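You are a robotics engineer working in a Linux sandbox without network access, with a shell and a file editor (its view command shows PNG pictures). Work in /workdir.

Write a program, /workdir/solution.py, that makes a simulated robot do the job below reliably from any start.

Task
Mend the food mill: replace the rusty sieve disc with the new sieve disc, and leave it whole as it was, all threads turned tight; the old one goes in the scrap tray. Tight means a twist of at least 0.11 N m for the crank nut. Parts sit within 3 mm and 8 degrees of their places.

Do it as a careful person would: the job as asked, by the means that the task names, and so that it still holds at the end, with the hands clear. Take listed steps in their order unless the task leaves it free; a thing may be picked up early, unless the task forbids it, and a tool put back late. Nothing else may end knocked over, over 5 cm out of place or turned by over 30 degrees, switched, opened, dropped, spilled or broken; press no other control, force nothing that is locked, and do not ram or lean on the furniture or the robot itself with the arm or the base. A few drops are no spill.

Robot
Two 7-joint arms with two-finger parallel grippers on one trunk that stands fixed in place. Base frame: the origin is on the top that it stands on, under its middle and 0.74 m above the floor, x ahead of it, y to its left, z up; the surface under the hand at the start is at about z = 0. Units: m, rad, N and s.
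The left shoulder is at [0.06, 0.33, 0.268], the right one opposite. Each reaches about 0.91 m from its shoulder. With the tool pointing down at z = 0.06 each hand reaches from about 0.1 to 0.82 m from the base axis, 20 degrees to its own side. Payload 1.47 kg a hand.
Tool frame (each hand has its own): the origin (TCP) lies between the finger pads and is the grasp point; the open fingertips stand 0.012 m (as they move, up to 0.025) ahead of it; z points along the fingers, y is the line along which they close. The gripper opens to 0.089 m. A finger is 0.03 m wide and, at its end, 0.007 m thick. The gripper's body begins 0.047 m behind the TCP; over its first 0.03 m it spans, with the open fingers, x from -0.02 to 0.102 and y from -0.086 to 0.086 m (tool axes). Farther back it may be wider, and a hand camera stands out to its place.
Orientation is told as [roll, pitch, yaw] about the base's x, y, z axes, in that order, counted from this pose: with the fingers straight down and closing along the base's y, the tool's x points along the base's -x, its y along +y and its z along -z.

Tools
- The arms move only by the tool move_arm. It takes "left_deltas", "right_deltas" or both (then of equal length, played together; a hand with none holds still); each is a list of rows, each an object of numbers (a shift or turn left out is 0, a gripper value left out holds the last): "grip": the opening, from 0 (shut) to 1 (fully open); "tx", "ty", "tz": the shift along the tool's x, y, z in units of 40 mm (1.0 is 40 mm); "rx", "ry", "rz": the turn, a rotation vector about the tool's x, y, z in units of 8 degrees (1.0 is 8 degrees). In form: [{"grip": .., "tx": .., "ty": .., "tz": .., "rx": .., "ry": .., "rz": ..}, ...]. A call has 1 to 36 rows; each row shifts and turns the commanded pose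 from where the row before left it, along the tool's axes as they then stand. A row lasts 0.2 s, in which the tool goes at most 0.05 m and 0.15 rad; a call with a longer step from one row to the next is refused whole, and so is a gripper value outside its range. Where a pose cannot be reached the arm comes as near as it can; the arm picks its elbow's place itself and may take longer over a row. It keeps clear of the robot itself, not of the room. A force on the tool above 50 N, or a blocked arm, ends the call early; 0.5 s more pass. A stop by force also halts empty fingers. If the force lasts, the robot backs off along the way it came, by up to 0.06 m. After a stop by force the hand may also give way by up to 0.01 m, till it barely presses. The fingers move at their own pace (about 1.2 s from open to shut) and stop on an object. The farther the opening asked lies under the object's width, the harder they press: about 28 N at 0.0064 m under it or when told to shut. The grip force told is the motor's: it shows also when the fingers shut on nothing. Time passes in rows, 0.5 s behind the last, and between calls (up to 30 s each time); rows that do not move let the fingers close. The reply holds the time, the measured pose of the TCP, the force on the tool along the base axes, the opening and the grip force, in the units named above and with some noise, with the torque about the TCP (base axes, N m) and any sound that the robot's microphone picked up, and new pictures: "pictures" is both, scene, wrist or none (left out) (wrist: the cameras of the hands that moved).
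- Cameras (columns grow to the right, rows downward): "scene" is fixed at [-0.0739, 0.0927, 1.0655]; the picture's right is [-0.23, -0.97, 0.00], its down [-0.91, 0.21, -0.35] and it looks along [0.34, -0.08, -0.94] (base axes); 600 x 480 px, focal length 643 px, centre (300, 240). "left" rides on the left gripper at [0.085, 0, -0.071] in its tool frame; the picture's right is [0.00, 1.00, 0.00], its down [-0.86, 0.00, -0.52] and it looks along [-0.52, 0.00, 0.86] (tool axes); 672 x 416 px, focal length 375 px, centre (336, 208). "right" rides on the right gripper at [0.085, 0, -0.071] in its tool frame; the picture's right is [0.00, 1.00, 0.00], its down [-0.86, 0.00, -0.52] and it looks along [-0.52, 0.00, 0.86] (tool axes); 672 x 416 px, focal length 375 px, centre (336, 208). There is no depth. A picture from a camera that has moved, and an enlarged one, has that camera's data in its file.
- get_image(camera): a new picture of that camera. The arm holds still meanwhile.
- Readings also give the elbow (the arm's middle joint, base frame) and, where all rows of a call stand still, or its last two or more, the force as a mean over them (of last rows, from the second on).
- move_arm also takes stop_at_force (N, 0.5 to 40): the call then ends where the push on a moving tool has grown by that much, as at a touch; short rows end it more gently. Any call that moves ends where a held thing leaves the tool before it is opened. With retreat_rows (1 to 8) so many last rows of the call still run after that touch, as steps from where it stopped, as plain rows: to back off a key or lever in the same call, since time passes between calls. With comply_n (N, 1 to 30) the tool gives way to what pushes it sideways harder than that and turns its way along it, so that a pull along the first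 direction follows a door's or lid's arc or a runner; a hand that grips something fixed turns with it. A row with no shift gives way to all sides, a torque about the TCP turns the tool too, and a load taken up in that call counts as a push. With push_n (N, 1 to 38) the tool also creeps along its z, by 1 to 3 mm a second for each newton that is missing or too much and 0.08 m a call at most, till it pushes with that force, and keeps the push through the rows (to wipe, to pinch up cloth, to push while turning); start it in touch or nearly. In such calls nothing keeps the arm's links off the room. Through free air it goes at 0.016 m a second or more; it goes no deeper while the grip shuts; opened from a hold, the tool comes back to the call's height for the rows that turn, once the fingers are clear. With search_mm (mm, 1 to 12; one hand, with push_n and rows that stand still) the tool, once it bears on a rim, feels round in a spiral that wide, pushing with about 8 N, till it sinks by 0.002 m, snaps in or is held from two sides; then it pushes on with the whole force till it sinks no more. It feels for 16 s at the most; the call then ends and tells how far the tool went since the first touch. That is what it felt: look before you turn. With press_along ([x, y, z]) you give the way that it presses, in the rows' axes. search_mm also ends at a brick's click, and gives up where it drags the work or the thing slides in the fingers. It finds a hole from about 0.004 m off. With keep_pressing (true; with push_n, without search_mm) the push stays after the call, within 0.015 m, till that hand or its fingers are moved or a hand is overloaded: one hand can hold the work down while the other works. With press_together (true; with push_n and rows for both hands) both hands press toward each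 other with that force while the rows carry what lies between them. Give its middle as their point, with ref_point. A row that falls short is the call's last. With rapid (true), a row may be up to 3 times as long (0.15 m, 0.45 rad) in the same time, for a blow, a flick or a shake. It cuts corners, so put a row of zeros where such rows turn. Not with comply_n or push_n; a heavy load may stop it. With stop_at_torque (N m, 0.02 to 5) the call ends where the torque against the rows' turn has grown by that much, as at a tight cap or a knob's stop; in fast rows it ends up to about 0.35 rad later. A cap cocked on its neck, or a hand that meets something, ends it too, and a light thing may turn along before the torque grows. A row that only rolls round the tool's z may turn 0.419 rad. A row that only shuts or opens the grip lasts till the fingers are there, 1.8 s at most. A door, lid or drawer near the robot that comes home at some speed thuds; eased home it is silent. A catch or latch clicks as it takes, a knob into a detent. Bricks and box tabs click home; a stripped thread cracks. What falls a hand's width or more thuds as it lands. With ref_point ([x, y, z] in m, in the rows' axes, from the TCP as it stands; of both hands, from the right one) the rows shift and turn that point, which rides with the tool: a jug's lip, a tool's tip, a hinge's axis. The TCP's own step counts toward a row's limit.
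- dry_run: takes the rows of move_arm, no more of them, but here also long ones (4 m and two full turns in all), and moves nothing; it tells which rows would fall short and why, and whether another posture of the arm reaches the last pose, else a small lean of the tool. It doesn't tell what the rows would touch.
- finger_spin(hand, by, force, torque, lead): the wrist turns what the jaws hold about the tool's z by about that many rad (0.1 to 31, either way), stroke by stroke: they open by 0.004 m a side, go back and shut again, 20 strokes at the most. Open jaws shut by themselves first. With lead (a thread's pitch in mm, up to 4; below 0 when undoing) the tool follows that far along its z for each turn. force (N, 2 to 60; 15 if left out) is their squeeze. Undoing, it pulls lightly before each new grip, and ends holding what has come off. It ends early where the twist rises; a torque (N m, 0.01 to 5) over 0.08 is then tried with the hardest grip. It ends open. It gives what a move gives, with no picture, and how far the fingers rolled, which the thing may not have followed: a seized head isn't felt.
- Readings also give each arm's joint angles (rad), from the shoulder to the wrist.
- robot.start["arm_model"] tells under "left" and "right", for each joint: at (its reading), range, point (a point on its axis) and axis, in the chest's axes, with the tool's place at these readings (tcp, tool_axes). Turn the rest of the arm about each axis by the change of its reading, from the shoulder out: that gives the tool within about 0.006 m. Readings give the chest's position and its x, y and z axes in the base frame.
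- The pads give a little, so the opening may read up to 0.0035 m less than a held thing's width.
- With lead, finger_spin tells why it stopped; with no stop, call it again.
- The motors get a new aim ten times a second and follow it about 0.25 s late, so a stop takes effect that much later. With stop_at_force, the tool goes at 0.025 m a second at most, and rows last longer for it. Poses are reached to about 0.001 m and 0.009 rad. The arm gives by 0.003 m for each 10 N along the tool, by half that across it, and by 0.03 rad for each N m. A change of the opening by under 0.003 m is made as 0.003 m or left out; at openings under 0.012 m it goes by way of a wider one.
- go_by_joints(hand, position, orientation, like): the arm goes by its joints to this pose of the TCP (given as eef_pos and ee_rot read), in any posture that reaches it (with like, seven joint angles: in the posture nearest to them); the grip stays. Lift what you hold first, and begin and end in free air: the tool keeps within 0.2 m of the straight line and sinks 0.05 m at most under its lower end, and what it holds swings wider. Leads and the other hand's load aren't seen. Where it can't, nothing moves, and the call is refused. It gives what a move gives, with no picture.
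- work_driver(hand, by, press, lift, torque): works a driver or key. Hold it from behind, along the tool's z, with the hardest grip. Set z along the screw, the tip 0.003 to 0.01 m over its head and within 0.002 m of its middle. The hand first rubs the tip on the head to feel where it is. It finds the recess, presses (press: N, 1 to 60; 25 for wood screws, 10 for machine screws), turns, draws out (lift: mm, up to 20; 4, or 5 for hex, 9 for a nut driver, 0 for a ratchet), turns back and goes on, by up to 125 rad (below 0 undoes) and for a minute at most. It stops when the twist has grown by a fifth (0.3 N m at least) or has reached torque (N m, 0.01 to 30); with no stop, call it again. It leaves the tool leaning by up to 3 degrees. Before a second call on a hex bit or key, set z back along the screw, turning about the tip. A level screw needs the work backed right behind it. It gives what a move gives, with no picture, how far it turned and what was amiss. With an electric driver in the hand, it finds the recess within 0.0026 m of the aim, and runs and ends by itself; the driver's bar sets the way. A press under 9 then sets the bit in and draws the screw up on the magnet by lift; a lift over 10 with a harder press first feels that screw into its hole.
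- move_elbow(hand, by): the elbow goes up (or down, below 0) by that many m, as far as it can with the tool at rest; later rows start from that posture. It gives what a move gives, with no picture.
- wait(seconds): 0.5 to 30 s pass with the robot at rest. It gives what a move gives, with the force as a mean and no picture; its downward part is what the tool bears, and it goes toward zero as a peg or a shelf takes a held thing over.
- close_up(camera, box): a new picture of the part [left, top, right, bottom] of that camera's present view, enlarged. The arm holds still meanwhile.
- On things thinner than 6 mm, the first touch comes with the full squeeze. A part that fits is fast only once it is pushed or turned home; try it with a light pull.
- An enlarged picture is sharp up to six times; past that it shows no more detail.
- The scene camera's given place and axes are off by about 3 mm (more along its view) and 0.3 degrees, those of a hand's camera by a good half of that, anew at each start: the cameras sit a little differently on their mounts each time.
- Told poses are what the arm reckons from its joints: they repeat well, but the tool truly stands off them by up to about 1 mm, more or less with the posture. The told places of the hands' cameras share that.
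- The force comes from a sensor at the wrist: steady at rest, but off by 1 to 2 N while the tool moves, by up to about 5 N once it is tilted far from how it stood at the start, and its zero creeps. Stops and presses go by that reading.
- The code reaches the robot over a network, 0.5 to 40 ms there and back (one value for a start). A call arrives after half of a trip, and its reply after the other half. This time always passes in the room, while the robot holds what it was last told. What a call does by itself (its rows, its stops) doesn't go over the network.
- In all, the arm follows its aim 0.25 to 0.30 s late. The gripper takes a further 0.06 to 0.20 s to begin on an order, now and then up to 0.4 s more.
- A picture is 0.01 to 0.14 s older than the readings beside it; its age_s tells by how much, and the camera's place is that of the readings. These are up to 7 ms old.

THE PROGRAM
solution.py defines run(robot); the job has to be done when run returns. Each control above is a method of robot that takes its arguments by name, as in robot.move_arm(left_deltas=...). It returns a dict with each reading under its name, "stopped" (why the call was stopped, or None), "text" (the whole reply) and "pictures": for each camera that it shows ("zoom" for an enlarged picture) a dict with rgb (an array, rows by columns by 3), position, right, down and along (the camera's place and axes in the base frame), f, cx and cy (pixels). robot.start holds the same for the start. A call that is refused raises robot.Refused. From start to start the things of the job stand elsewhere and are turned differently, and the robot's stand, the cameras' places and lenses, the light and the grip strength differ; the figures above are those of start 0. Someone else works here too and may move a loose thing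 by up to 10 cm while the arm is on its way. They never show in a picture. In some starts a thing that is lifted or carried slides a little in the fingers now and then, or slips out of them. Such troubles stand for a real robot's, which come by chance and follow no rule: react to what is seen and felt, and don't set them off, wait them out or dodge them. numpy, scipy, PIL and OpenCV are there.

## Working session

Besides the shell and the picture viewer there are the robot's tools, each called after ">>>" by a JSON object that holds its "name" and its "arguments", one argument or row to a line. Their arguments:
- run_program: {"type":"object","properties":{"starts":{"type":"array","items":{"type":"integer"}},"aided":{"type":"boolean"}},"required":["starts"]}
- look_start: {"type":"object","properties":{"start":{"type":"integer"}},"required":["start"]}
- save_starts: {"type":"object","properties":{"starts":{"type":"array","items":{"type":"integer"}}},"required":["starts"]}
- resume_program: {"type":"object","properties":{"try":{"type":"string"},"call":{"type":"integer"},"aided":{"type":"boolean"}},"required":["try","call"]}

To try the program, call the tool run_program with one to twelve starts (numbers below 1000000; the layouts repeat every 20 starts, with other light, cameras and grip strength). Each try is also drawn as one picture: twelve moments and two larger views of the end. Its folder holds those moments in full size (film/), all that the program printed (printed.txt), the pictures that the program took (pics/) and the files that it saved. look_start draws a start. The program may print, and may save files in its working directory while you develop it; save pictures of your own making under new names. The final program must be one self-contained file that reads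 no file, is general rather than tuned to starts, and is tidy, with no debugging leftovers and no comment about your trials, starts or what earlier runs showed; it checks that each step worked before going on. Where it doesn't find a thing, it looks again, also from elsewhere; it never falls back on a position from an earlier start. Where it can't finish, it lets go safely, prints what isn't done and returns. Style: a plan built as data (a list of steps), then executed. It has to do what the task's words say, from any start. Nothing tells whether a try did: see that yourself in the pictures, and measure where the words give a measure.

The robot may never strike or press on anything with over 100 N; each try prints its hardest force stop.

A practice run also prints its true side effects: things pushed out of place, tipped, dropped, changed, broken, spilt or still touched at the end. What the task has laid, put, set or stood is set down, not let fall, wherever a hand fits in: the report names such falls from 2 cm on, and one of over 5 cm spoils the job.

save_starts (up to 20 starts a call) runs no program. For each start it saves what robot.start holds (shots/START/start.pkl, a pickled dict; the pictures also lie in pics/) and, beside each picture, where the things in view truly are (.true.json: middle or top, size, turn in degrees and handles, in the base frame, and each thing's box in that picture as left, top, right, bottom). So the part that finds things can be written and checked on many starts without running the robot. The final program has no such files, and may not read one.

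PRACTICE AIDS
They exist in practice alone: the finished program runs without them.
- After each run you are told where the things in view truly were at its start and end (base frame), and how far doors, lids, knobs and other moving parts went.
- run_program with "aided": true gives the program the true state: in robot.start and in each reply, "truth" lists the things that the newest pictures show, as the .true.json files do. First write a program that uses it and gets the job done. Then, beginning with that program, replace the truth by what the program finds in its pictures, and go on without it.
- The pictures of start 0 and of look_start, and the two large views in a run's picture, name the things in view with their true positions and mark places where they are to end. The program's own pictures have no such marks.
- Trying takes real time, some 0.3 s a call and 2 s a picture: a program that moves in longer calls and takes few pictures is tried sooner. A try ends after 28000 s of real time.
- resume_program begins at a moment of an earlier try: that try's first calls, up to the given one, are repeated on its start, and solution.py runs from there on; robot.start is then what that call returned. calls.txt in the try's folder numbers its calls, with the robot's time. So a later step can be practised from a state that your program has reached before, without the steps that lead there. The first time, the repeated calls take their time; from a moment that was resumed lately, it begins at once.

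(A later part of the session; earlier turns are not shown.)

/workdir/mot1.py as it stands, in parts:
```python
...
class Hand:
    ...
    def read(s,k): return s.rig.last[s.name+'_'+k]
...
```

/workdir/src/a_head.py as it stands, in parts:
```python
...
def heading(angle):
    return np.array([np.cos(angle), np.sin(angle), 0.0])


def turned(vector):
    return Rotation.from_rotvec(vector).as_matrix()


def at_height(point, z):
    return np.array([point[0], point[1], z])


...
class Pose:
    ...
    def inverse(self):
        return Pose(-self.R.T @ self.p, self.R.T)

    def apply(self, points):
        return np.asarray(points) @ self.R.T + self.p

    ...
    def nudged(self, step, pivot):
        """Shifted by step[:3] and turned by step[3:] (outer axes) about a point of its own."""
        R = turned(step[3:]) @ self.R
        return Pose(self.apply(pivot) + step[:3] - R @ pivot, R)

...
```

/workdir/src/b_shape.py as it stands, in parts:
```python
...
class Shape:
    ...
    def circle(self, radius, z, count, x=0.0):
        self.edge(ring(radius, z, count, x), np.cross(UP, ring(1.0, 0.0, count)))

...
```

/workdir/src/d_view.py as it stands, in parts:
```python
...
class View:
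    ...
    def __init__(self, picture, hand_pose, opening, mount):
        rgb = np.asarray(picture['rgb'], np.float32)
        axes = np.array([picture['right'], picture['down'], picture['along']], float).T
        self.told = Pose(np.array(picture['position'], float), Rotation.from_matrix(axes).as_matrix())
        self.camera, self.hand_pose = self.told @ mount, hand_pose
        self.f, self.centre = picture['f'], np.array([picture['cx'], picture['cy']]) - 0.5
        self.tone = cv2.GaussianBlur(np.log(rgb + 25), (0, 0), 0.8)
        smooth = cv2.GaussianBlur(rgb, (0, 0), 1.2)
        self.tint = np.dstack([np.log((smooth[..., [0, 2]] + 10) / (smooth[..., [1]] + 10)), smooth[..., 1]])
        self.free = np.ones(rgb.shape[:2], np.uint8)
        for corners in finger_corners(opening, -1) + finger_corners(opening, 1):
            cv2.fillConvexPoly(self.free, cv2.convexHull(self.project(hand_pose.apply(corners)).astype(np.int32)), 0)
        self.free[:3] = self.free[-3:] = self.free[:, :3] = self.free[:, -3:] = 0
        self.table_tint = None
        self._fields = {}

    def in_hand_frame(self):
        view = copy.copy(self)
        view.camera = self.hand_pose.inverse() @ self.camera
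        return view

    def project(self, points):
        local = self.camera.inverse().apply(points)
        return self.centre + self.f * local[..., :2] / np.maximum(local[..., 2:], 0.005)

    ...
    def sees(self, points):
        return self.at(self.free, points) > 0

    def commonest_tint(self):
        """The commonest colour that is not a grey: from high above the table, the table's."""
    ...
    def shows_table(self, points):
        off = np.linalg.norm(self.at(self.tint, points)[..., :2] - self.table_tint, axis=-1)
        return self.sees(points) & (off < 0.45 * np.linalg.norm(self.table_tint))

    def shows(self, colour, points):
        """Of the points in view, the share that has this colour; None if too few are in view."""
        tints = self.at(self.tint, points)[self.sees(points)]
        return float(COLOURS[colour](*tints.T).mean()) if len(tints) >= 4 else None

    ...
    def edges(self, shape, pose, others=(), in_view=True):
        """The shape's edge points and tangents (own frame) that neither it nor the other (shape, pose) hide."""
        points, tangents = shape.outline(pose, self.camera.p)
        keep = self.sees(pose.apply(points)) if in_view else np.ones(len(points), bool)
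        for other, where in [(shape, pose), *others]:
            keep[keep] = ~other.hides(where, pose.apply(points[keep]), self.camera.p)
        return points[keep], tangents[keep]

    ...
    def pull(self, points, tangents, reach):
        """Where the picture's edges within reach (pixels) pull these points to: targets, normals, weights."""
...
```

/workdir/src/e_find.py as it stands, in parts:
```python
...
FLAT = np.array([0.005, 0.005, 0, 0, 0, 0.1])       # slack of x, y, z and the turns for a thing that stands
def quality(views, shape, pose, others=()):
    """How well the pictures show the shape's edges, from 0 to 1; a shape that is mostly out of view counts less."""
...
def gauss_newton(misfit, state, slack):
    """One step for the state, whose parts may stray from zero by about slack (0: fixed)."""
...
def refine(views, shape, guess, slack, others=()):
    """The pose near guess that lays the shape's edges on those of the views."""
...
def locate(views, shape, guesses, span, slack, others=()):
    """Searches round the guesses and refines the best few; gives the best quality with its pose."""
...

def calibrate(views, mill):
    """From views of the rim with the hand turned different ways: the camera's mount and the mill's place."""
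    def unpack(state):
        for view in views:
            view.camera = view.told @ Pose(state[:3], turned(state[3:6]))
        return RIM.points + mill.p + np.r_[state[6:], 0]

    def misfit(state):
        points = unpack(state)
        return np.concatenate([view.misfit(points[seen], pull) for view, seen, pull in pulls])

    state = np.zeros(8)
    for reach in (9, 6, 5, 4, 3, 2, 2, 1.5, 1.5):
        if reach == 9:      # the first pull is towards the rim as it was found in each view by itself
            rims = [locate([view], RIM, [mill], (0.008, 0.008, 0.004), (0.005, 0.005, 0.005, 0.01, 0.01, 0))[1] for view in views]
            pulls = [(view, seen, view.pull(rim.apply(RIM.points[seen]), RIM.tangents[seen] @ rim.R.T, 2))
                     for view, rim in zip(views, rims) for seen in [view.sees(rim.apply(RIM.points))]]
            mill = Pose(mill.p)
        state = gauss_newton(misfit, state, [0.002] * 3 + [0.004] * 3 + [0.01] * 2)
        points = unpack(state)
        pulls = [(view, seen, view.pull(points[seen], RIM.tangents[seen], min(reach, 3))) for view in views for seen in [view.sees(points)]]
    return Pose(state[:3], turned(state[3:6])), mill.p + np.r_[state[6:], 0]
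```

```bash
cd /workdir && python3 - <<'EOF'
s=open('src/e_find.py').read()
s=s[:s.index('def calibrate')]+'''def calibrate(views, centre):
    """From views of the rim with the hand turned different ways: the camera's mount and the rim's centre."""
    def rim_for(state):
        for view in views:
            view.camera = view.told @ Pose(state[:3], turned(state[3:6]))
        return Pose(centre + np.r_[state[6:], 0])

    def misfit(state):
        rim = rim_for(state)
        return np.concatenate([view.misfit(rim.apply(points), pull) for view, points, pull in pulls])

    rims = [locate([view], RIM, [Pose(centre)], (0.008, 0.008, 0), (0.005, 0.005, 0.005, 0.01, 0.01, 0))[1] for view in views]
    state = np.zeros(8)
    for reach in (2, 3, 3, 2, 2, 1.5, 1.5):
        pulls = []
        for view, rim in zip(views, rims):
            points, tangents = view.edges(RIM, rim)
            pulls.append((view, points, view.pull(rim.apply(points), tangents @ rim.R.T, reach)))
        state = gauss_newton(misfit, state, [0.002] * 3 + [0.004] * 3 + [0.01] * 2)
        rims = [rim_for(state)] * len(views)
    return Pose(state[:3], turned(state[3:6])), rims[0].p


# ---------------------------------------------------------------- finding the things

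def find_rim(views, near, span, others=()):
    score, pose = locate(views, RIM, [Pose(near)], (span, span, 0), (0.01, 0.01, 0, 0, 0, 0), others)
    note('rim', score, pose.p)  #D
    return pose.p if score > 0.5 else None


def find_handle(views, centre, others=()):
    """The yaw of the mill that stands at centre, from its red handle."""
    spine = np.linspace((-0.12, 0, 0.09), (-0.195, 0, 0.09), 16)
    fits = []
    for yaw in np.radians(np.arange(0, 360, 3)):
        pose = Pose.at(centre, yaw)
        if any((view.shows('red', pose.apply(spine)) or 0) > 0.8 for view in views):
            pose = refine(views, HANDLE, pose, (0, 0, 0, 0, 0, 0.1), others)
            fits.append((quality(views, HANDLE, pose, others), pose.yaw))
    score, yaw = max(fits, default=(0, None))
    note('handle', score, yaw and np.degrees(yaw))  #D
    return yaw if score > 0.55 else None


def has_colour(views, thing, pose):
    shares = [view.shows(thing.colour, pose.apply(thing.patch)) for view in views]
    return max((share for share in shares if share is not None), default=0) > 0.45


def blots(view, thing, near, span):
    """Places round near where something of about the thing's size lies on the bare table, likeliest first."""
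    cell = 0.004
    steps = np.arange(-span - thing.radius - 0.03, span + thing.radius + 0.03, cell)
    grid = np.stack(np.meshgrid(near[0] + steps, near[1] + steps, [thing.shape.middle[2]]), -1)[:, :, 0]
    table = view.shows_table(grid).astype(np.float32)
    cover = view.sees(grid) - table
    reach = int((thing.radius + 0.022) / cell)
    radii = cell * np.hypot(*np.mgrid[-reach:reach + 1, -reach:reach + 1])
    inner, outer = radii < thing.radius, (radii > thing.radius + 0.006) & (radii < thing.radius + 0.022)
    fill, spill, bare = (cv2.filter2D(image, -1, kernel / kernel.sum(), borderType=cv2.BORDER_CONSTANT)
                         for image, kernel in ((cover, inner), (cover, outer), (table, outer)))
    score = cv2.GaussianBlur((fill - spill) / thing.fill, (0, 0), max(1.0, 0.2 * thing.radius / cell))
    peaks = (score >= cv2.dilate(score, np.ones((9, 9)))) & (score > 0.25) & (bare > 0.25)
    peaks &= np.linalg.norm(grid[..., :2] - near[:2], axis=-1) < span
    return grid[peaks][np.argsort(-score[peaks])][:5]


def yaws_of(thing, step=0.2):
    return np.linspace(0, thing.period, max(1, int(thing.period / step)), endpoint=False)


def about_middle(thing, middle, R):
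    return Pose(middle - R @ thing.shape.middle, R)


def find_standing(view, thing, near, span, others=(), expected=None):
    """The pose of a thing that stands on the table within span of near, with its quality."""
    slack = FLAT * [1, 1, 1, 1, 1, thing.period > 0]
    fits = []
    if expected is not None:
        guesses = [expected.nudged(np.r_[np.zeros(5), yaw], thing.shape.middle) for yaw in ((-0.2, 0, 0.2) if thing.period else (0,))]
        fits.append(locate([view], thing.shape, guesses, (0.012, 0.012, 0), slack, others))
    if not fits or fits[0][0] < 0.62:
        reach = max(0.012, 0.4 * thing.radius)
        for middle in blots(view, thing, near, span):
            guesses = [about_middle(thing, middle, turned(yaw * UP)) for yaw in yaws_of(thing)]
            fits.append(locate([view], thing.shape, guesses, (reach, reach, 0), slack, others))
    note('standing', thing.name, [(round(s, 2), p.p.round(3), has_colour([view], thing, p)) for s, p in fits])  #D
    fits = [(score, pose) for score, pose in fits if score > 0.42 and has_colour([view], thing, pose)]
    return max(fits, key=lambda item: item[0], default=(0, None))


def find_held(view, part, hold):
    """The part's pose in the hand's frame, from where it last was there; None if it is not seen."""
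    views, round_ = [view.in_hand_frame()], not part.period
    kept = refine(views, part.shape, hold, (0.003, 0.0003, 0.0007, 0.006, 0.06, 0 if round_ else 0.04))
    pivot = hold.inverse().apply([0, 0, -0.015])
    guesses = [hold.nudged(np.array([0, 0, 0, 0, roll, 0]), pivot) for roll in np.arange(-4, 5) * 0.09]
    score, slid = locate(views, part.shape, guesses, (0.01, 0, 0.01), (0.003, 0.0003, 0.003, 0.006, 0.06, 0 if round_ else 0.04))
    kept_score = quality(views, part.shape, kept)
    note('held', part.name, kept_score, kept.p * 1e3, np.degrees(kept.lean), '|', score, slid.p * 1e3, np.degrees(slid.lean))  #D
    if max(score, kept_score) < 0.3:
        return None
    return slid if score > kept_score + 0.04 else kept


'''
open('src/e_find.py','w').write(s)
EOF
cat > dev.py <<'EOF'
import numpy as np, cv2, json, glob, os, pickle, time
from PIL import Image
np.set_printoptions(suppress=True,precision=4,linewidth=200)
def src(*names): return ''.join(open(f).read() for f in sorted(glob.glob('/workdir/src/*.py')) if not names or os.path.basename(f)[0] in names)
VERBOSE=[True]
def note(*a):
    if VERBOSE[0]: print('     .',*[round(x,3) if isinstance(x,float) else x for x in a])
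CAM=np.array([[0,1,0],[-0.8547,0,-0.5191],[-0.5191,0,0.8547]]).T
FLIP=np.diag([-1.,1,-1])
def loadpic(path):
    d=json.load(open(path[:-4]+'.json')); d['rgb']=np.array(Image.open(path).convert('RGB')); return d
def toolof(G,d):
    R=np.array([d['right'],d['down'],d['along']]).T@CAM.T
    return G['Pose'](np.array(d['position'])-R@np.array([0.0854,0,-0.0705]),R@FLIP)
def view(G,path,opening=0.05,mount=None,tint=(-.35,0),hand=None):
    d=loadpic(path); v=G['View'](d,hand or toolof(G,d),opening,mount or G['Pose']()); v.table_tint=np.array(tint); v.rgb=d['rgb']; return v
def draw(v,items,scale=1,fingers=False,crop=None):
    im=cv2.resize(v.rgb,None,fx=scale,fy=scale,interpolation=cv2.INTER_CUBIC)
    if fingers:
        e=cv2.resize(v.free,None,fx=scale,fy=scale,interpolation=cv2.INTER_NEAREST); e=cv2.morphologyEx(e,cv2.MORPH_GRADIENT,np.ones((2,2),np.uint8))>0; im[e]=(0,128,255)
    for k,it in enumerate(items):
        sh,pose=it[:2]
        if pose is None: continue
        p,t=v.edges(sh,pose,it[2] if len(it)>2 else ())
        if len(p)==0: continue
        for q in (v.project(pose.apply(p))+0.5)*scale-0.5: cv2.circle(im,(int(round(q[0]*16)),int(round(q[1]*16))),16,[(0,255,0),(255,0,255),(255,255,0),(0,255,255)][k%4],-1,cv2.LINE_AA,4)
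    if crop is not None:
        c=((v.project(np.array(crop[0]))+0.5)*scale).astype(int); w,h=crop[1]
        x=np.clip(c[0]-w//2,0,max(0,im.shape[1]-w)); y=np.clip(c[1]-h//2,0,max(0,im.shape[0]-h)); im=im[y:y+h,x:x+w]
    return im
def sheet(ims,cols,out='/workdir/a.png',scale=1):
    w=max(i.shape[1] for i in ims);h=max(i.shape[0] for i in ims)
    W=np.zeros((h*((len(ims)+cols-1)//cols),w*cols,3),np.uint8)
    for k,i in enumerate(ims): W[(k//cols)*h:(k//cols)*h+i.shape[0],(k%cols)*w:(k%cols)*w+i.shape[1]]=i
    if scale!=1: W=cv2.resize(W,None,fx=scale,fy=scale,interpolation=cv2.INTER_AREA)
    Image.fromarray(W).save(out)
EOF
cat > t1.py <<'EOF'
from dev import *
exec(src('a','b','c','d','e')); G=globals()
L=json.load(open('runs/011_start2/log.json')); F=sorted(glob.glob('runs/011_start2/pics/*.png'))[3:]
E={e['n']:(e,f) for e,f in zip(L,F)}
M={'left':Pose(),'right':Pose()}
def V(n):
    e,f=E[n]; return view(G,f,e['open'],M[e['hand']],hand=Pose(np.array(e['p']),Rotation.from_euler('xyz',e['rot']).as_matrix()))
def tr(n,name):
    t=[t for t in E[n][0]['truth'] if t['name']==name][0]; a=np.radians(t['yaw']); c=np.array(t['centre'])-{'mill crank':.0317,'mill paddle':.009}.get(name,0)*heading(a); return c,t['yaw'],t['tilt']
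if __name__=='__main__':
  vs=[V(n) for n in (2,7,9)]; print([v.commonest_tint() for v in vs]); t=time.time()
  c=find_rim(vs,np.array([.32,0,0]),.35); print(time.time()-t); y=find_handle(vs,c); print(time.time()-t)
  for v in vs:
    for th in (TRAY,NEW_DISC,NUT,CRANK,PADDLE): t=time.time(); s,p=find_standing(v,th,np.array([.32,0,0]),.6); print(th.name,s,p and p.p,round(time.time()-t,2))
  for h,ns in (('right',(11,13,15,17)),('left',(65,67,69,71))):
    t=time.time(); vs=[V(n) for n in ns]; c=find_rim(vs[:1],c,.02); m,c=calibrate(vs,c); M[h]=m; print(h,m.p*1e3,np.degrees(m.lean),np.degrees(m.yaw),c,[round(quality([v],RIM,Pose(c)),2) for v in vs],time.time()-t); find_handle(vs,c)
    pickle.dump((m.p,m.R),open(f'm2{h}.pkl','wb'))
  for n,th,name in ((30,NUT,'crank nut'),(46,CRANK,'mill crank'),(61,PADDLE,'mill paddle'),(90,NEW_DISC,'sieve disc'),(110,PADDLE,'mill paddle'),(112,PADDLE,'mill paddle'),(137,CRANK,'mill crank'),(156,NUT,'crank nut'),(85,TRAY,'scrap tray')):
    t=time.time(); v=V(n); s,p=find_standing(v,th,at_height(v.hand_pose.p,0),.15); print(n,th.name,round(s,2),p and (p.p,np.degrees(p.yaw).round(1)),tr(n,name),round(time.time()-t,2))
  ims=[]
  for n,th,name in ((23,NUT,'crank nut'),(26,NUT,'crank nut'),(38,CRANK,'mill crank'),(54,PADDLE,'mill paddle'),(76,OLD_DISC,'rusty sieve disc'),(98,NEW_DISC,'sieve disc'),(120,PADDLE,'mill paddle'),(122,PADDLE,'mill paddle'),(142,CRANK,'mill crank'),(145,CRANK,'mill crank'),(147,CRANK,'mill crank'),(164,NUT,'crank nut')):
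    v=V(n); c,y,tl=tr(n,name); t=time.time()
    h=find_held(v,th,Pose.at([0,0,-(.04 if th is OLD_DISC else th.grip_z)],np.radians(y)-v.hand_pose.yaw if th.period else 0,.3 if n==38 else 0)); w=v.hand_pose@h; print(n,th.name,w.p,np.degrees(w.yaw).round(1),np.degrees(w.tilt).round(1),(c,y,tl),round(time.time()-t,2))
    ims.append(draw(v,[(th.shape,w)],2,True,(v.hand_pose.apply([0,0,-.03]),(500,420))))
  sheet(ims,4)
EOF
python3 t1.py
```

```text
[array([-0.3761,  0.0064], dtype=float32), array([-0.3248, -0.019 ], dtype=float32), array([-0.3278, -0.0174], dtype=float32)]
     . rim 0.89 [ 0.3076 -0.0919  0.    ]
0.44127368927001953
     . handle 0.762 -90.962
0.7871785163879395
     . standing scrap tray [(0.97, array([0.251, 0.319, 0.   ]), True), (0.49, array([ 0.316, -0.127,  0.   ]), False), (0.51, array([0.582, 0.099, 0.   ]), False)]
scrap tray 0.9714857935905457 [0.2514 0.3194 0.    ] 0.11
     . standing new sieve disc [(0.16, array([0.64 , 0.117, 0.   ]), True), (0.23, array([ 0.336, -0.125,  0.   ]), True), (0.29, array([ 0.314, -0.119,  0.   ]), False), (0.29, array([0.571, 0.116, 0.   ]), True), (0.16, array([0.274, 0.296, 0.   ]), False)]
new sieve disc 0 None 0.07
     . standing crank nut [(0.44, array([0.309, 0.068, 0.   ]), False), (0.13, array([ 0.508, -0.008,  0.   ]), False), (0.4, array([ 0.308, -0.008,  0.   ]), False), (0.31, array([ 0.224, -0.129,  0.   ]), True), (0.23, array([ 0.398, -0.138,  0.   ]), True)]
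crank nut 0 None 0.06
     . standing crank [(0.23, array([ 0.397, -0.141,  0.   ]), False), (0.25, array([0.526, 0.161, 0.   ]), False), (0.23, array([ 0.273, -0.103,  0.   ]), False), (0.2, array([0.316, 0.254, 0.   ]), False), (0.24, array([0.317, 0.38 , 0.   ]), False)]
crank 0 None 0.38
     . standing paddle [(0.2, array([0.632, 0.159, 0.   ]), True), (0.23, array([ 0.337, -0.111,  0.   ]), False), (0.19, array([ 0.28 , -0.067,  0.   ]), True), (0.14, array([0.539, 0.166, 0.   ]), True), (0.06, array([0.281, 0.26 , 0.   ]), True)]
paddle 0 None 0.82
     . standing scrap tray [(0.31, array([ 0.288, -0.082,  0.   ]), False), (0.46, array([ 0.559, -0.157, -0.   ]), False), (0.16, array([ 0.297, -0.31 ,  0.   ]), False)]
scrap tray 0 None 0.09
     . standing new sieve disc [(0.79, array([ 0.33 , -0.315,  0.   ]), True), (0.26, array([ 0.532, -0.189,  0.   ]), True), (0.1, array([ 0.624, -0.2  ,  0.   ]), True), (0.2, array([ 0.352, -0.065,  0.   ]), True), (0.19, array([ 0.262, -0.085,  0.   ]), True)]
new sieve disc 0.7862154841423035 [ 0.3298 -0.3151  0.    ] 0.06
     . standing crank nut [(0.28, array([0.306, 0.133, 0.   ]), False), (0.17, array([0.511, 0.02 , 0.   ]), False), (0.26, array([ 0.485, -0.228,  0.   ]), False), (0.21, array([0.516, 0.064, 0.   ]), False), (0.27, array([ 0.112, -0.342,  0.   ]), False)]
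crank nut 0 None 0.05
     . standing crank [(0.23, array([ 0.336, -0.273,  0.   ]), False), (0.27, array([ 0.644, -0.245,  0.   ]), False), (0.3, array([ 0.489, -0.225,  0.   ]), False), (0.2, array([ 0.497, -0.132,  0.   ]), False), (0.29, array([ 0.34 , -0.056,  0.   ]), False)]
crank 0 None 0.37
     . standing paddle [(0.25, array([ 0.331, -0.312,  0.   ]), True), (0.13, array([ 0.626, -0.19 ,  0.   ]), True), (0.18, array([ 0.537, -0.225,  0.   ]), True), (0.21, array([ 0.508, -0.167,  0.   ]), True), (0.2, array([ 0.386, -0.099,  0.   ]), True)]
paddle 0 None 0.84
     . standing scrap tray [(0.32, array([ 0.279, -0.08 ,  0.   ]), False), (0.22, array([ 0.059, -0.356,  0.   ]), False), (0.36, array([0.583, 0.112, 0.   ]), False), (0.17, array([ 0.295, -0.315,  0.   ]), False), (0.41, array([ 0.553, -0.174,  0.   ]), False)]
scrap tray 0 None 0.13
     . standing new sieve disc [(0.83, array([ 0.329, -0.315,  0.   ]), True), (0.28, array([ 0.056, -0.328,  0.   ]), True), (0.16, array([-0.147, -0.227,  0.   ]), True), (0.25, array([ 0.535, -0.201,  0.   ]), True), (0.29, array([0.57 , 0.144, 0.   ]), True)]
new sieve disc 0.8259722590446472 [ 0.329  -0.3149  0.    ] 0.07
     . standing crank nut [(0.49, array([0.309, 0.065, 0.   ]), False), (0.14, array([-0.122, -0.205,  0.   ]), True), (0.21, array([ 0.549, -0.241,  0.   ]), False), (0.16, array([-0.027, -0.45 ,  0.   ]), False), (0.25, array([ 0.484, -0.229,  0.   ]), False)]
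crank nut 0 None 0.06
     . standing crank [(0.21, array([ 0.354, -0.28 ,  0.   ]), False), (0.22, array([-0.106, -0.226,  0.   ]), False), (0.25, array([ 0.487, -0.227,  0.   ]), False), (0.2, array([0.568, 0.146, 0.   ]), False), (0.18, array([ 0.076, -0.288,  0.   ]), False)]
crank 0 None 0.38
     . standing paddle [(0.25, array([ 0.327, -0.3  ,  0.   ]), True), (0.24, array([-0.096, -0.222,  0.   ]), True), (0.06, array([ 0.077, -0.299,  0.   ]), True), (0.24, array([ 0.503, -0.217,  0.   ]), True), (0.17, array([0.546, 0.115, 0.   ]), True)]
paddle 0 None 0.86
     . rim 0.851 [ 0.3084 -0.0917  0.    ]
right [-0.0022  0.8662 -0.2919] [0.0931 0.0845 0.    ] 0.05256977704659774 [ 0.3087 -0.0911  0.    ] [0.86, 0.83, 0.89, 0.76] 0.2032463550567627
     . handle 0.876 -90.738
     . rim 0.873 [ 0.3076 -0.0987  0.    ]
left [-0.0193 -0.9908 -1.8905] [ 0.045  -0.0173  0.    ] -0.0113623357447084 [ 0.306 -0.098  0.   ] [0.91, 0.93, 0.95, 0.83] 0.21010541915893555
     . handle 0.844 -92.564
     . standing crank nut [(0.58, array([ 0.48 , -0.353,  0.   ]), True), (0.25, array([ 0.376, -0.333,  0.   ]), False)]
30 crank nut 0.58 (array([ 0.4796, -0.3526,  0.    ]), np.float64(0.0)) (array([ 0.481, -0.352,  0.009]), -161.0, 0) 0.05
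     . standing crank [(0.81, array([ 0.371, -0.465,  0.   ]), True)]
46 crank 0.81 (array([ 0.3707, -0.4652,  0.    ]), np.float64(-68.5)) (array([ 0.3721, -0.4656,  0.017 ]), -68.0, 0) 0.11
     . standing paddle [(0.72, array([ 0.509, -0.491,  0.   ]), True), (0.09, array([ 0.398, -0.498,  0.   ]), True)]
61 paddle 0.72 (array([ 0.5093, -0.4912,  0.    ]), np.float64(-153.3)) (array([ 0.5101, -0.4901,  0.034 ]), -154.0, 0) 0.37
     . standing new sieve disc [(0.85, array([ 0.33 , -0.314,  0.   ]), True)]
90 new sieve disc 0.85 (array([ 0.3304, -0.3138,  0.    ]), np.float64(0.0)) (array([ 0.332, -0.313,  0.01 ]), 16.0, 0) 0.04
     . standing paddle [(0.79, array([ 0.596, -0.484,  0.   ]), True), (0.1, array([ 0.396, -0.498,  0.   ]), True)]
110 paddle 0.79 (array([ 0.5957, -0.484 ,  0.    ]), np.float64(-152.7)) (array([ 0.597 , -0.4829,  0.034 ]), -153.0, 0) 0.37
     . standing paddle [(0.75, array([ 0.596, -0.484,  0.   ]), True), (0.18, array([ 0.721, -0.493,  0.   ]), True)]
112 paddle 0.75 (array([ 0.5955, -0.484 ,  0.    ]), np.float64(-152.6)) (array([ 0.597 , -0.4829,  0.034 ]), -153.0, 0) 0.39
     . standing crank [(0.79, array([ 0.371, -0.465,  0.   ]), True)]
137 crank 0.79 (array([ 0.371 , -0.4649,  0.    ]), np.float64(-68.6)) (array([ 0.3721, -0.4656,  0.017 ]), -68.0, 0) 0.12
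     . standing crank nut [(0.55, array([ 0.48 , -0.352,  0.   ]), True)]
156 crank nut 0.55 (array([ 0.4795, -0.3523,  0.    ]), np.float64(0.0)) (array([ 0.481, -0.352,  0.009]), -161.0, 0) 0.04
     . standing scrap tray [(0.89, array([0.25 , 0.321, 0.   ]), True)]
85 scrap tray 0.89 (array([0.2496, 0.3209, 0.    ]), np.float64(0.4)) (array([0.25, 0.32, 0.01]), -90.0, 0) 0.05
     . held crank nut 0.0 [  0.1089  -0.0313 -27.487 ] [-0.0096 -0.1056  0.    ] | 0.601 [  6.2651  -0.0787 -30.4198] [ 0.0085 -2.2887  0.    ]
23 crank nut [ 0.3076 -0.0927  0.1574] 67.9 2.0 (array([ 0.306, -0.097,  0.17 ]), 0.0, 1) 0.04
     . held crank nut 0.043 [  0.8681   0.017  -27.4142] [ 0.0058 -0.9445  0.    ] | 0.576 [  6.5462   0.0094 -30.0081] [-0.0245 -1.6916  0.    ]
26 crank nut [ 0.4797 -0.3569  0.0271] -92.9 1.7 (array([ 0.481, -0.352,  0.04 ]), -161.0, 1) 0.04
     . held crank 0.283 [ -1.5117   0.467  -27.3066] [-0.021  18.4275  0.    ] | 0.717 [  0.3501   0.0511 -24.9091] [ 0.0034 20.4553 -0.    ]
38 crank [ 0.3064 -0.0988  0.1567] -90.5 20.2 (array([ 0.306 , -0.0993,  0.164 ]), -90.0, 21) 0.05
     . held paddle 0.702 [  0.5563  -0.1868 -64.1618] [-0.2922  0.3253 -0.    ] | 0.71 [  0.7963  -0.2057 -64.4025] [-0.3249  0.3694 -0.    ]
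54 paddle [ 0.3069 -0.0979  0.13  ] -90.5 0.4 (array([ 0.307, -0.097,  0.164]), -90.0, 0) 0.1
     . held rusty sieve disc 0.681 [ -0.1333  -0.3632 -40.1843] [-0.3408 -0.075   0.    ] | 0.679 [ -0.1001  -0.3605 -40.2229] [-0.3477 -0.088   0.    ]
76 rusty sieve disc [ 0.3064 -0.0972  0.1401] -14.1 0.3 (array([ 0.307, -0.097,  0.15 ]), -93.0, 0) 0.05
     . held new sieve disc 0.718 [ -0.1862  -0.2166 -34.9818] [ 0.028  -0.2088  0.    ] | 0.758 [ -0.0471  -0.2875 -35.325 ] [-0.057  -0.4426  0.    ]
98 new sieve disc [ 0.3069 -0.0967  0.1538] -46.8 0.5 (array([ 0.308, -0.096,  0.164]), 56.0, 0) 0.05
     . held paddle 0.697 [  0.4867  -0.2036 -63.9296] [-0.2022  0.1574 -0.    ] | 0.7 [  0.5719  -0.2263 -63.9643] [-0.1907  0.1334  0.    ]
120 paddle [ 0.3054 -0.0983  0.1244] -91.6 0.4 (array([ 0.3063, -0.097 ,  0.158 ]), -92.0, 0) 0.09
     . held paddle 0.682 [  0.105   -0.1505 -63.9392] [-0.2213  0.2847 -0.    ] | 0.679 [  0.367   -0.1899 -64.0884] [-0.1892  0.2179  0.    ]
122 paddle [ 0.306  -0.0979  0.1114] -91.6 0.1 (array([ 0.3063, -0.097 ,  0.145 ]), -92.0, 0) 0.1
     . held crank 0.767 [ -0.0764  -0.1657 -28.3961] [-0.0395 -0.1559 -0.    ] | 0.758 [  1.4325  -0.2333 -29.8022] [ 0.0273 -0.8859 -0.    ]
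142 crank [ 0.3716 -0.466   0.05  ] -69.0 0.1 (array([ 0.3726, -0.4664,  0.067 ]), -69.0, 0) 0.06
     . held crank 0.711 [ -0.018    0.3049 -28.4094] [-0.0224 -0.3581 -0.    ] | 0.71 [  1.5658   0.285  -29.9346] [-0.0087 -1.0117 -0.    ]
145 crank [ 0.3085 -0.0971  0.1606] -92.4 0.9 (array([ 0.3091, -0.0963,  0.178 ]), -92.0, 0) 0.06
     . held crank 0.659 [ -0.3779  -0.0051 -28.0361] [-0.0134  0.2036 -0.    ] | 0.698 [  1.2367  -0.1084 -29.4581] [-0.0465  1.0527 -0.    ]
147 crank [ 0.3058 -0.0971  0.124 ] -91.8 0.5 (array([ 0.3061, -0.0973,  0.141 ]), -92.0, 1) 0.06
     . held crank nut 0.535 [  0.6364   0.1066 -27.5504] [-0.0113  0.0411  0.    ] | 0.608 [  5.5923   0.0598 -31.365 ] [-0.0236 -3.4513  0.    ]
164 crank nut [ 0.3024 -0.1019  0.1582] -128.4 3.7 (array([ 0.306, -0.097,  0.17 ]), 164.0, 0) 0.04
```

View /workdir/a.png

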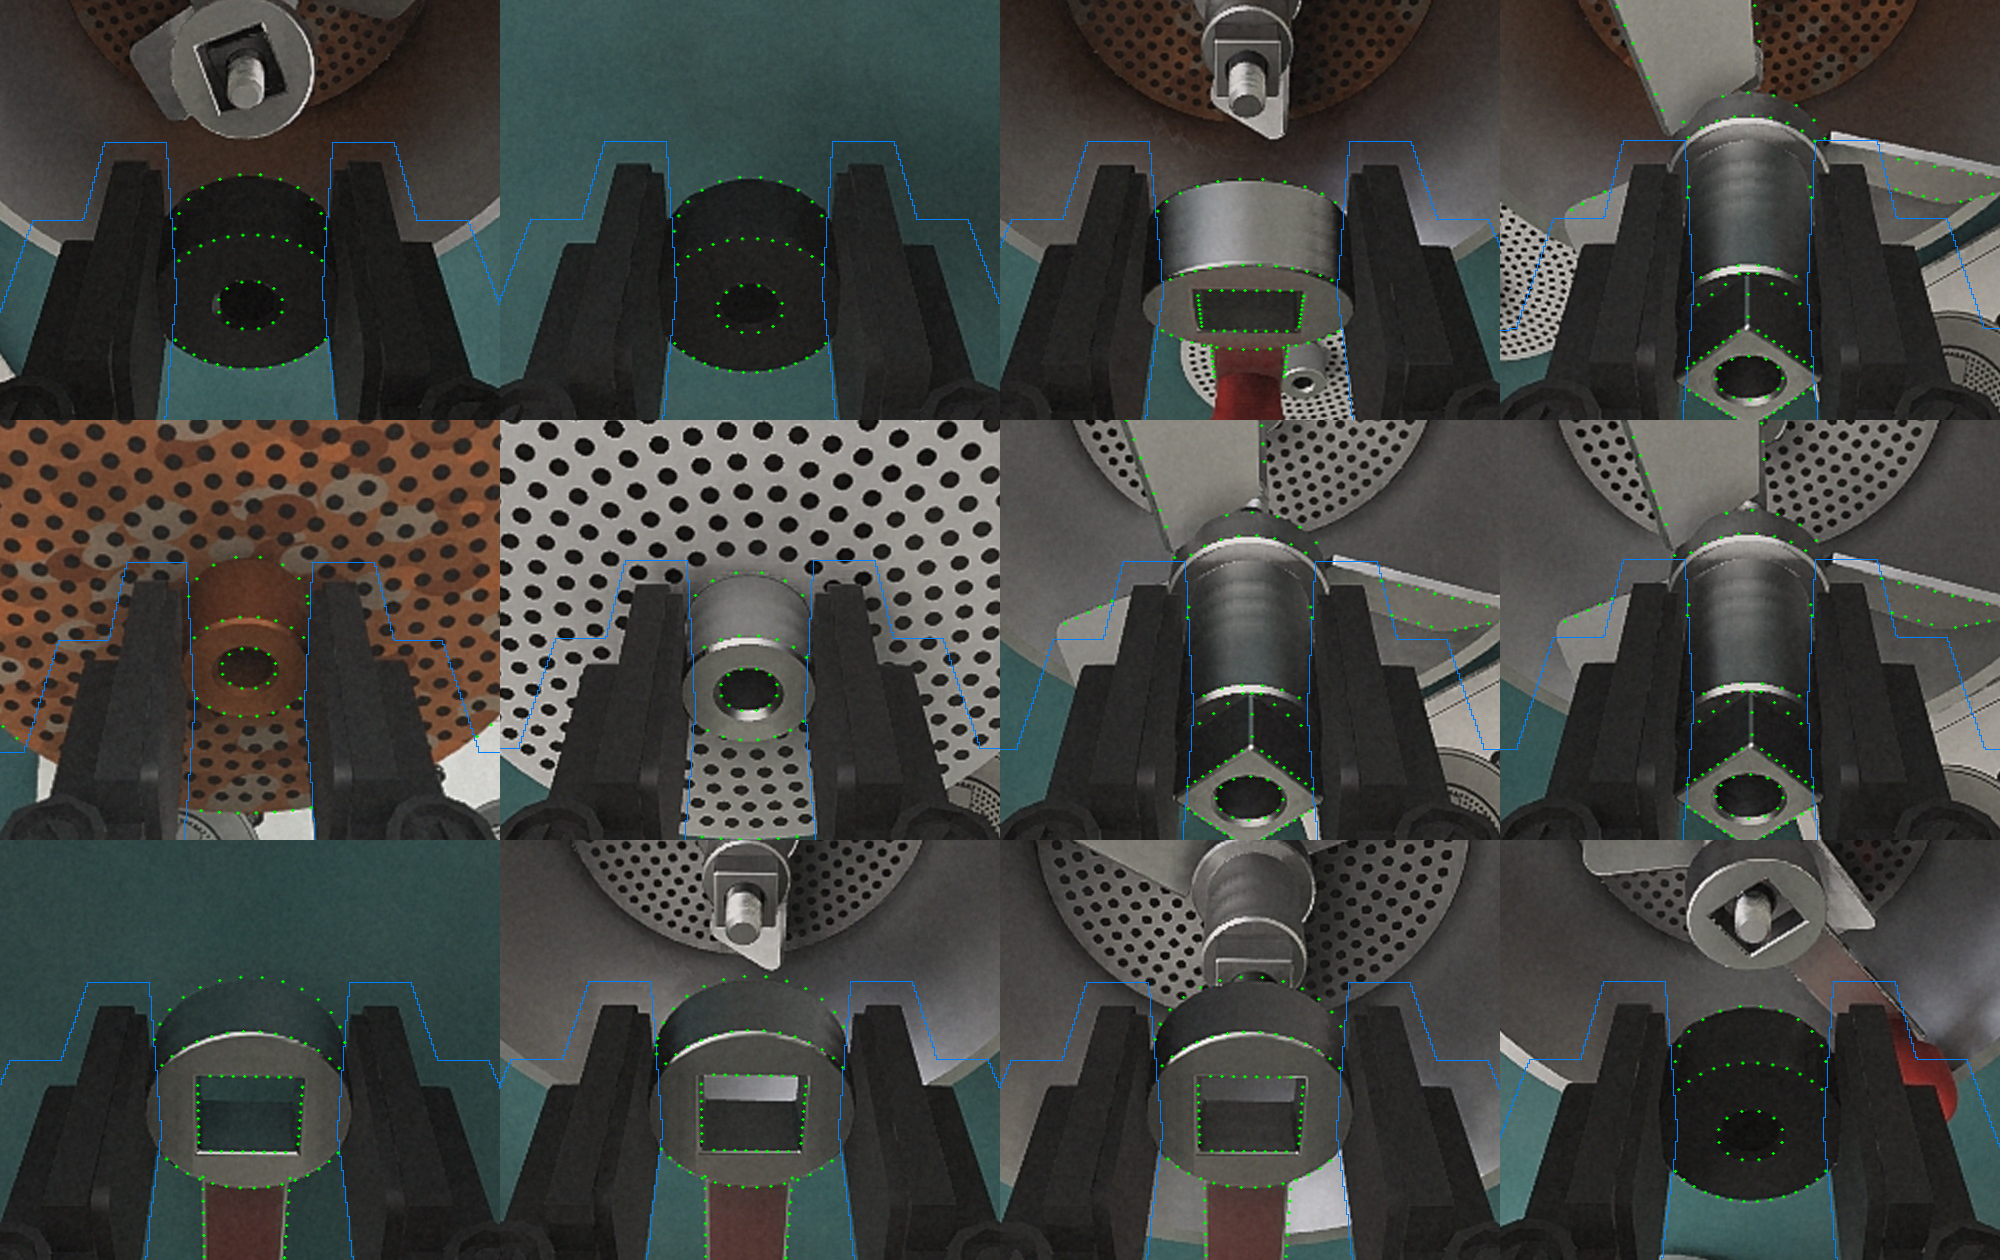

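```bash
cd /workdir; ls; wc src/*
```

```text
a.png
aided1.py
b.png
dev.py
m0.png
m1.png
m2l.pkl
m2left.pkl
m2r.pkl
m2right.pkl
m9r.pkl
mj2.pkl
mj9.pkl
mont.py
mot1.py
old
pics
runs
shots
solution.py
src
start0
t1.py
   92   362  2811 src/a_head.py
   71   372  3105 src/b_shape.py
  121   565  4672 src/c_things.py
  152  1027  8430 src/d_view.py
  178  1179  9309 src/e_find.py
  614  3505 28327 total
```

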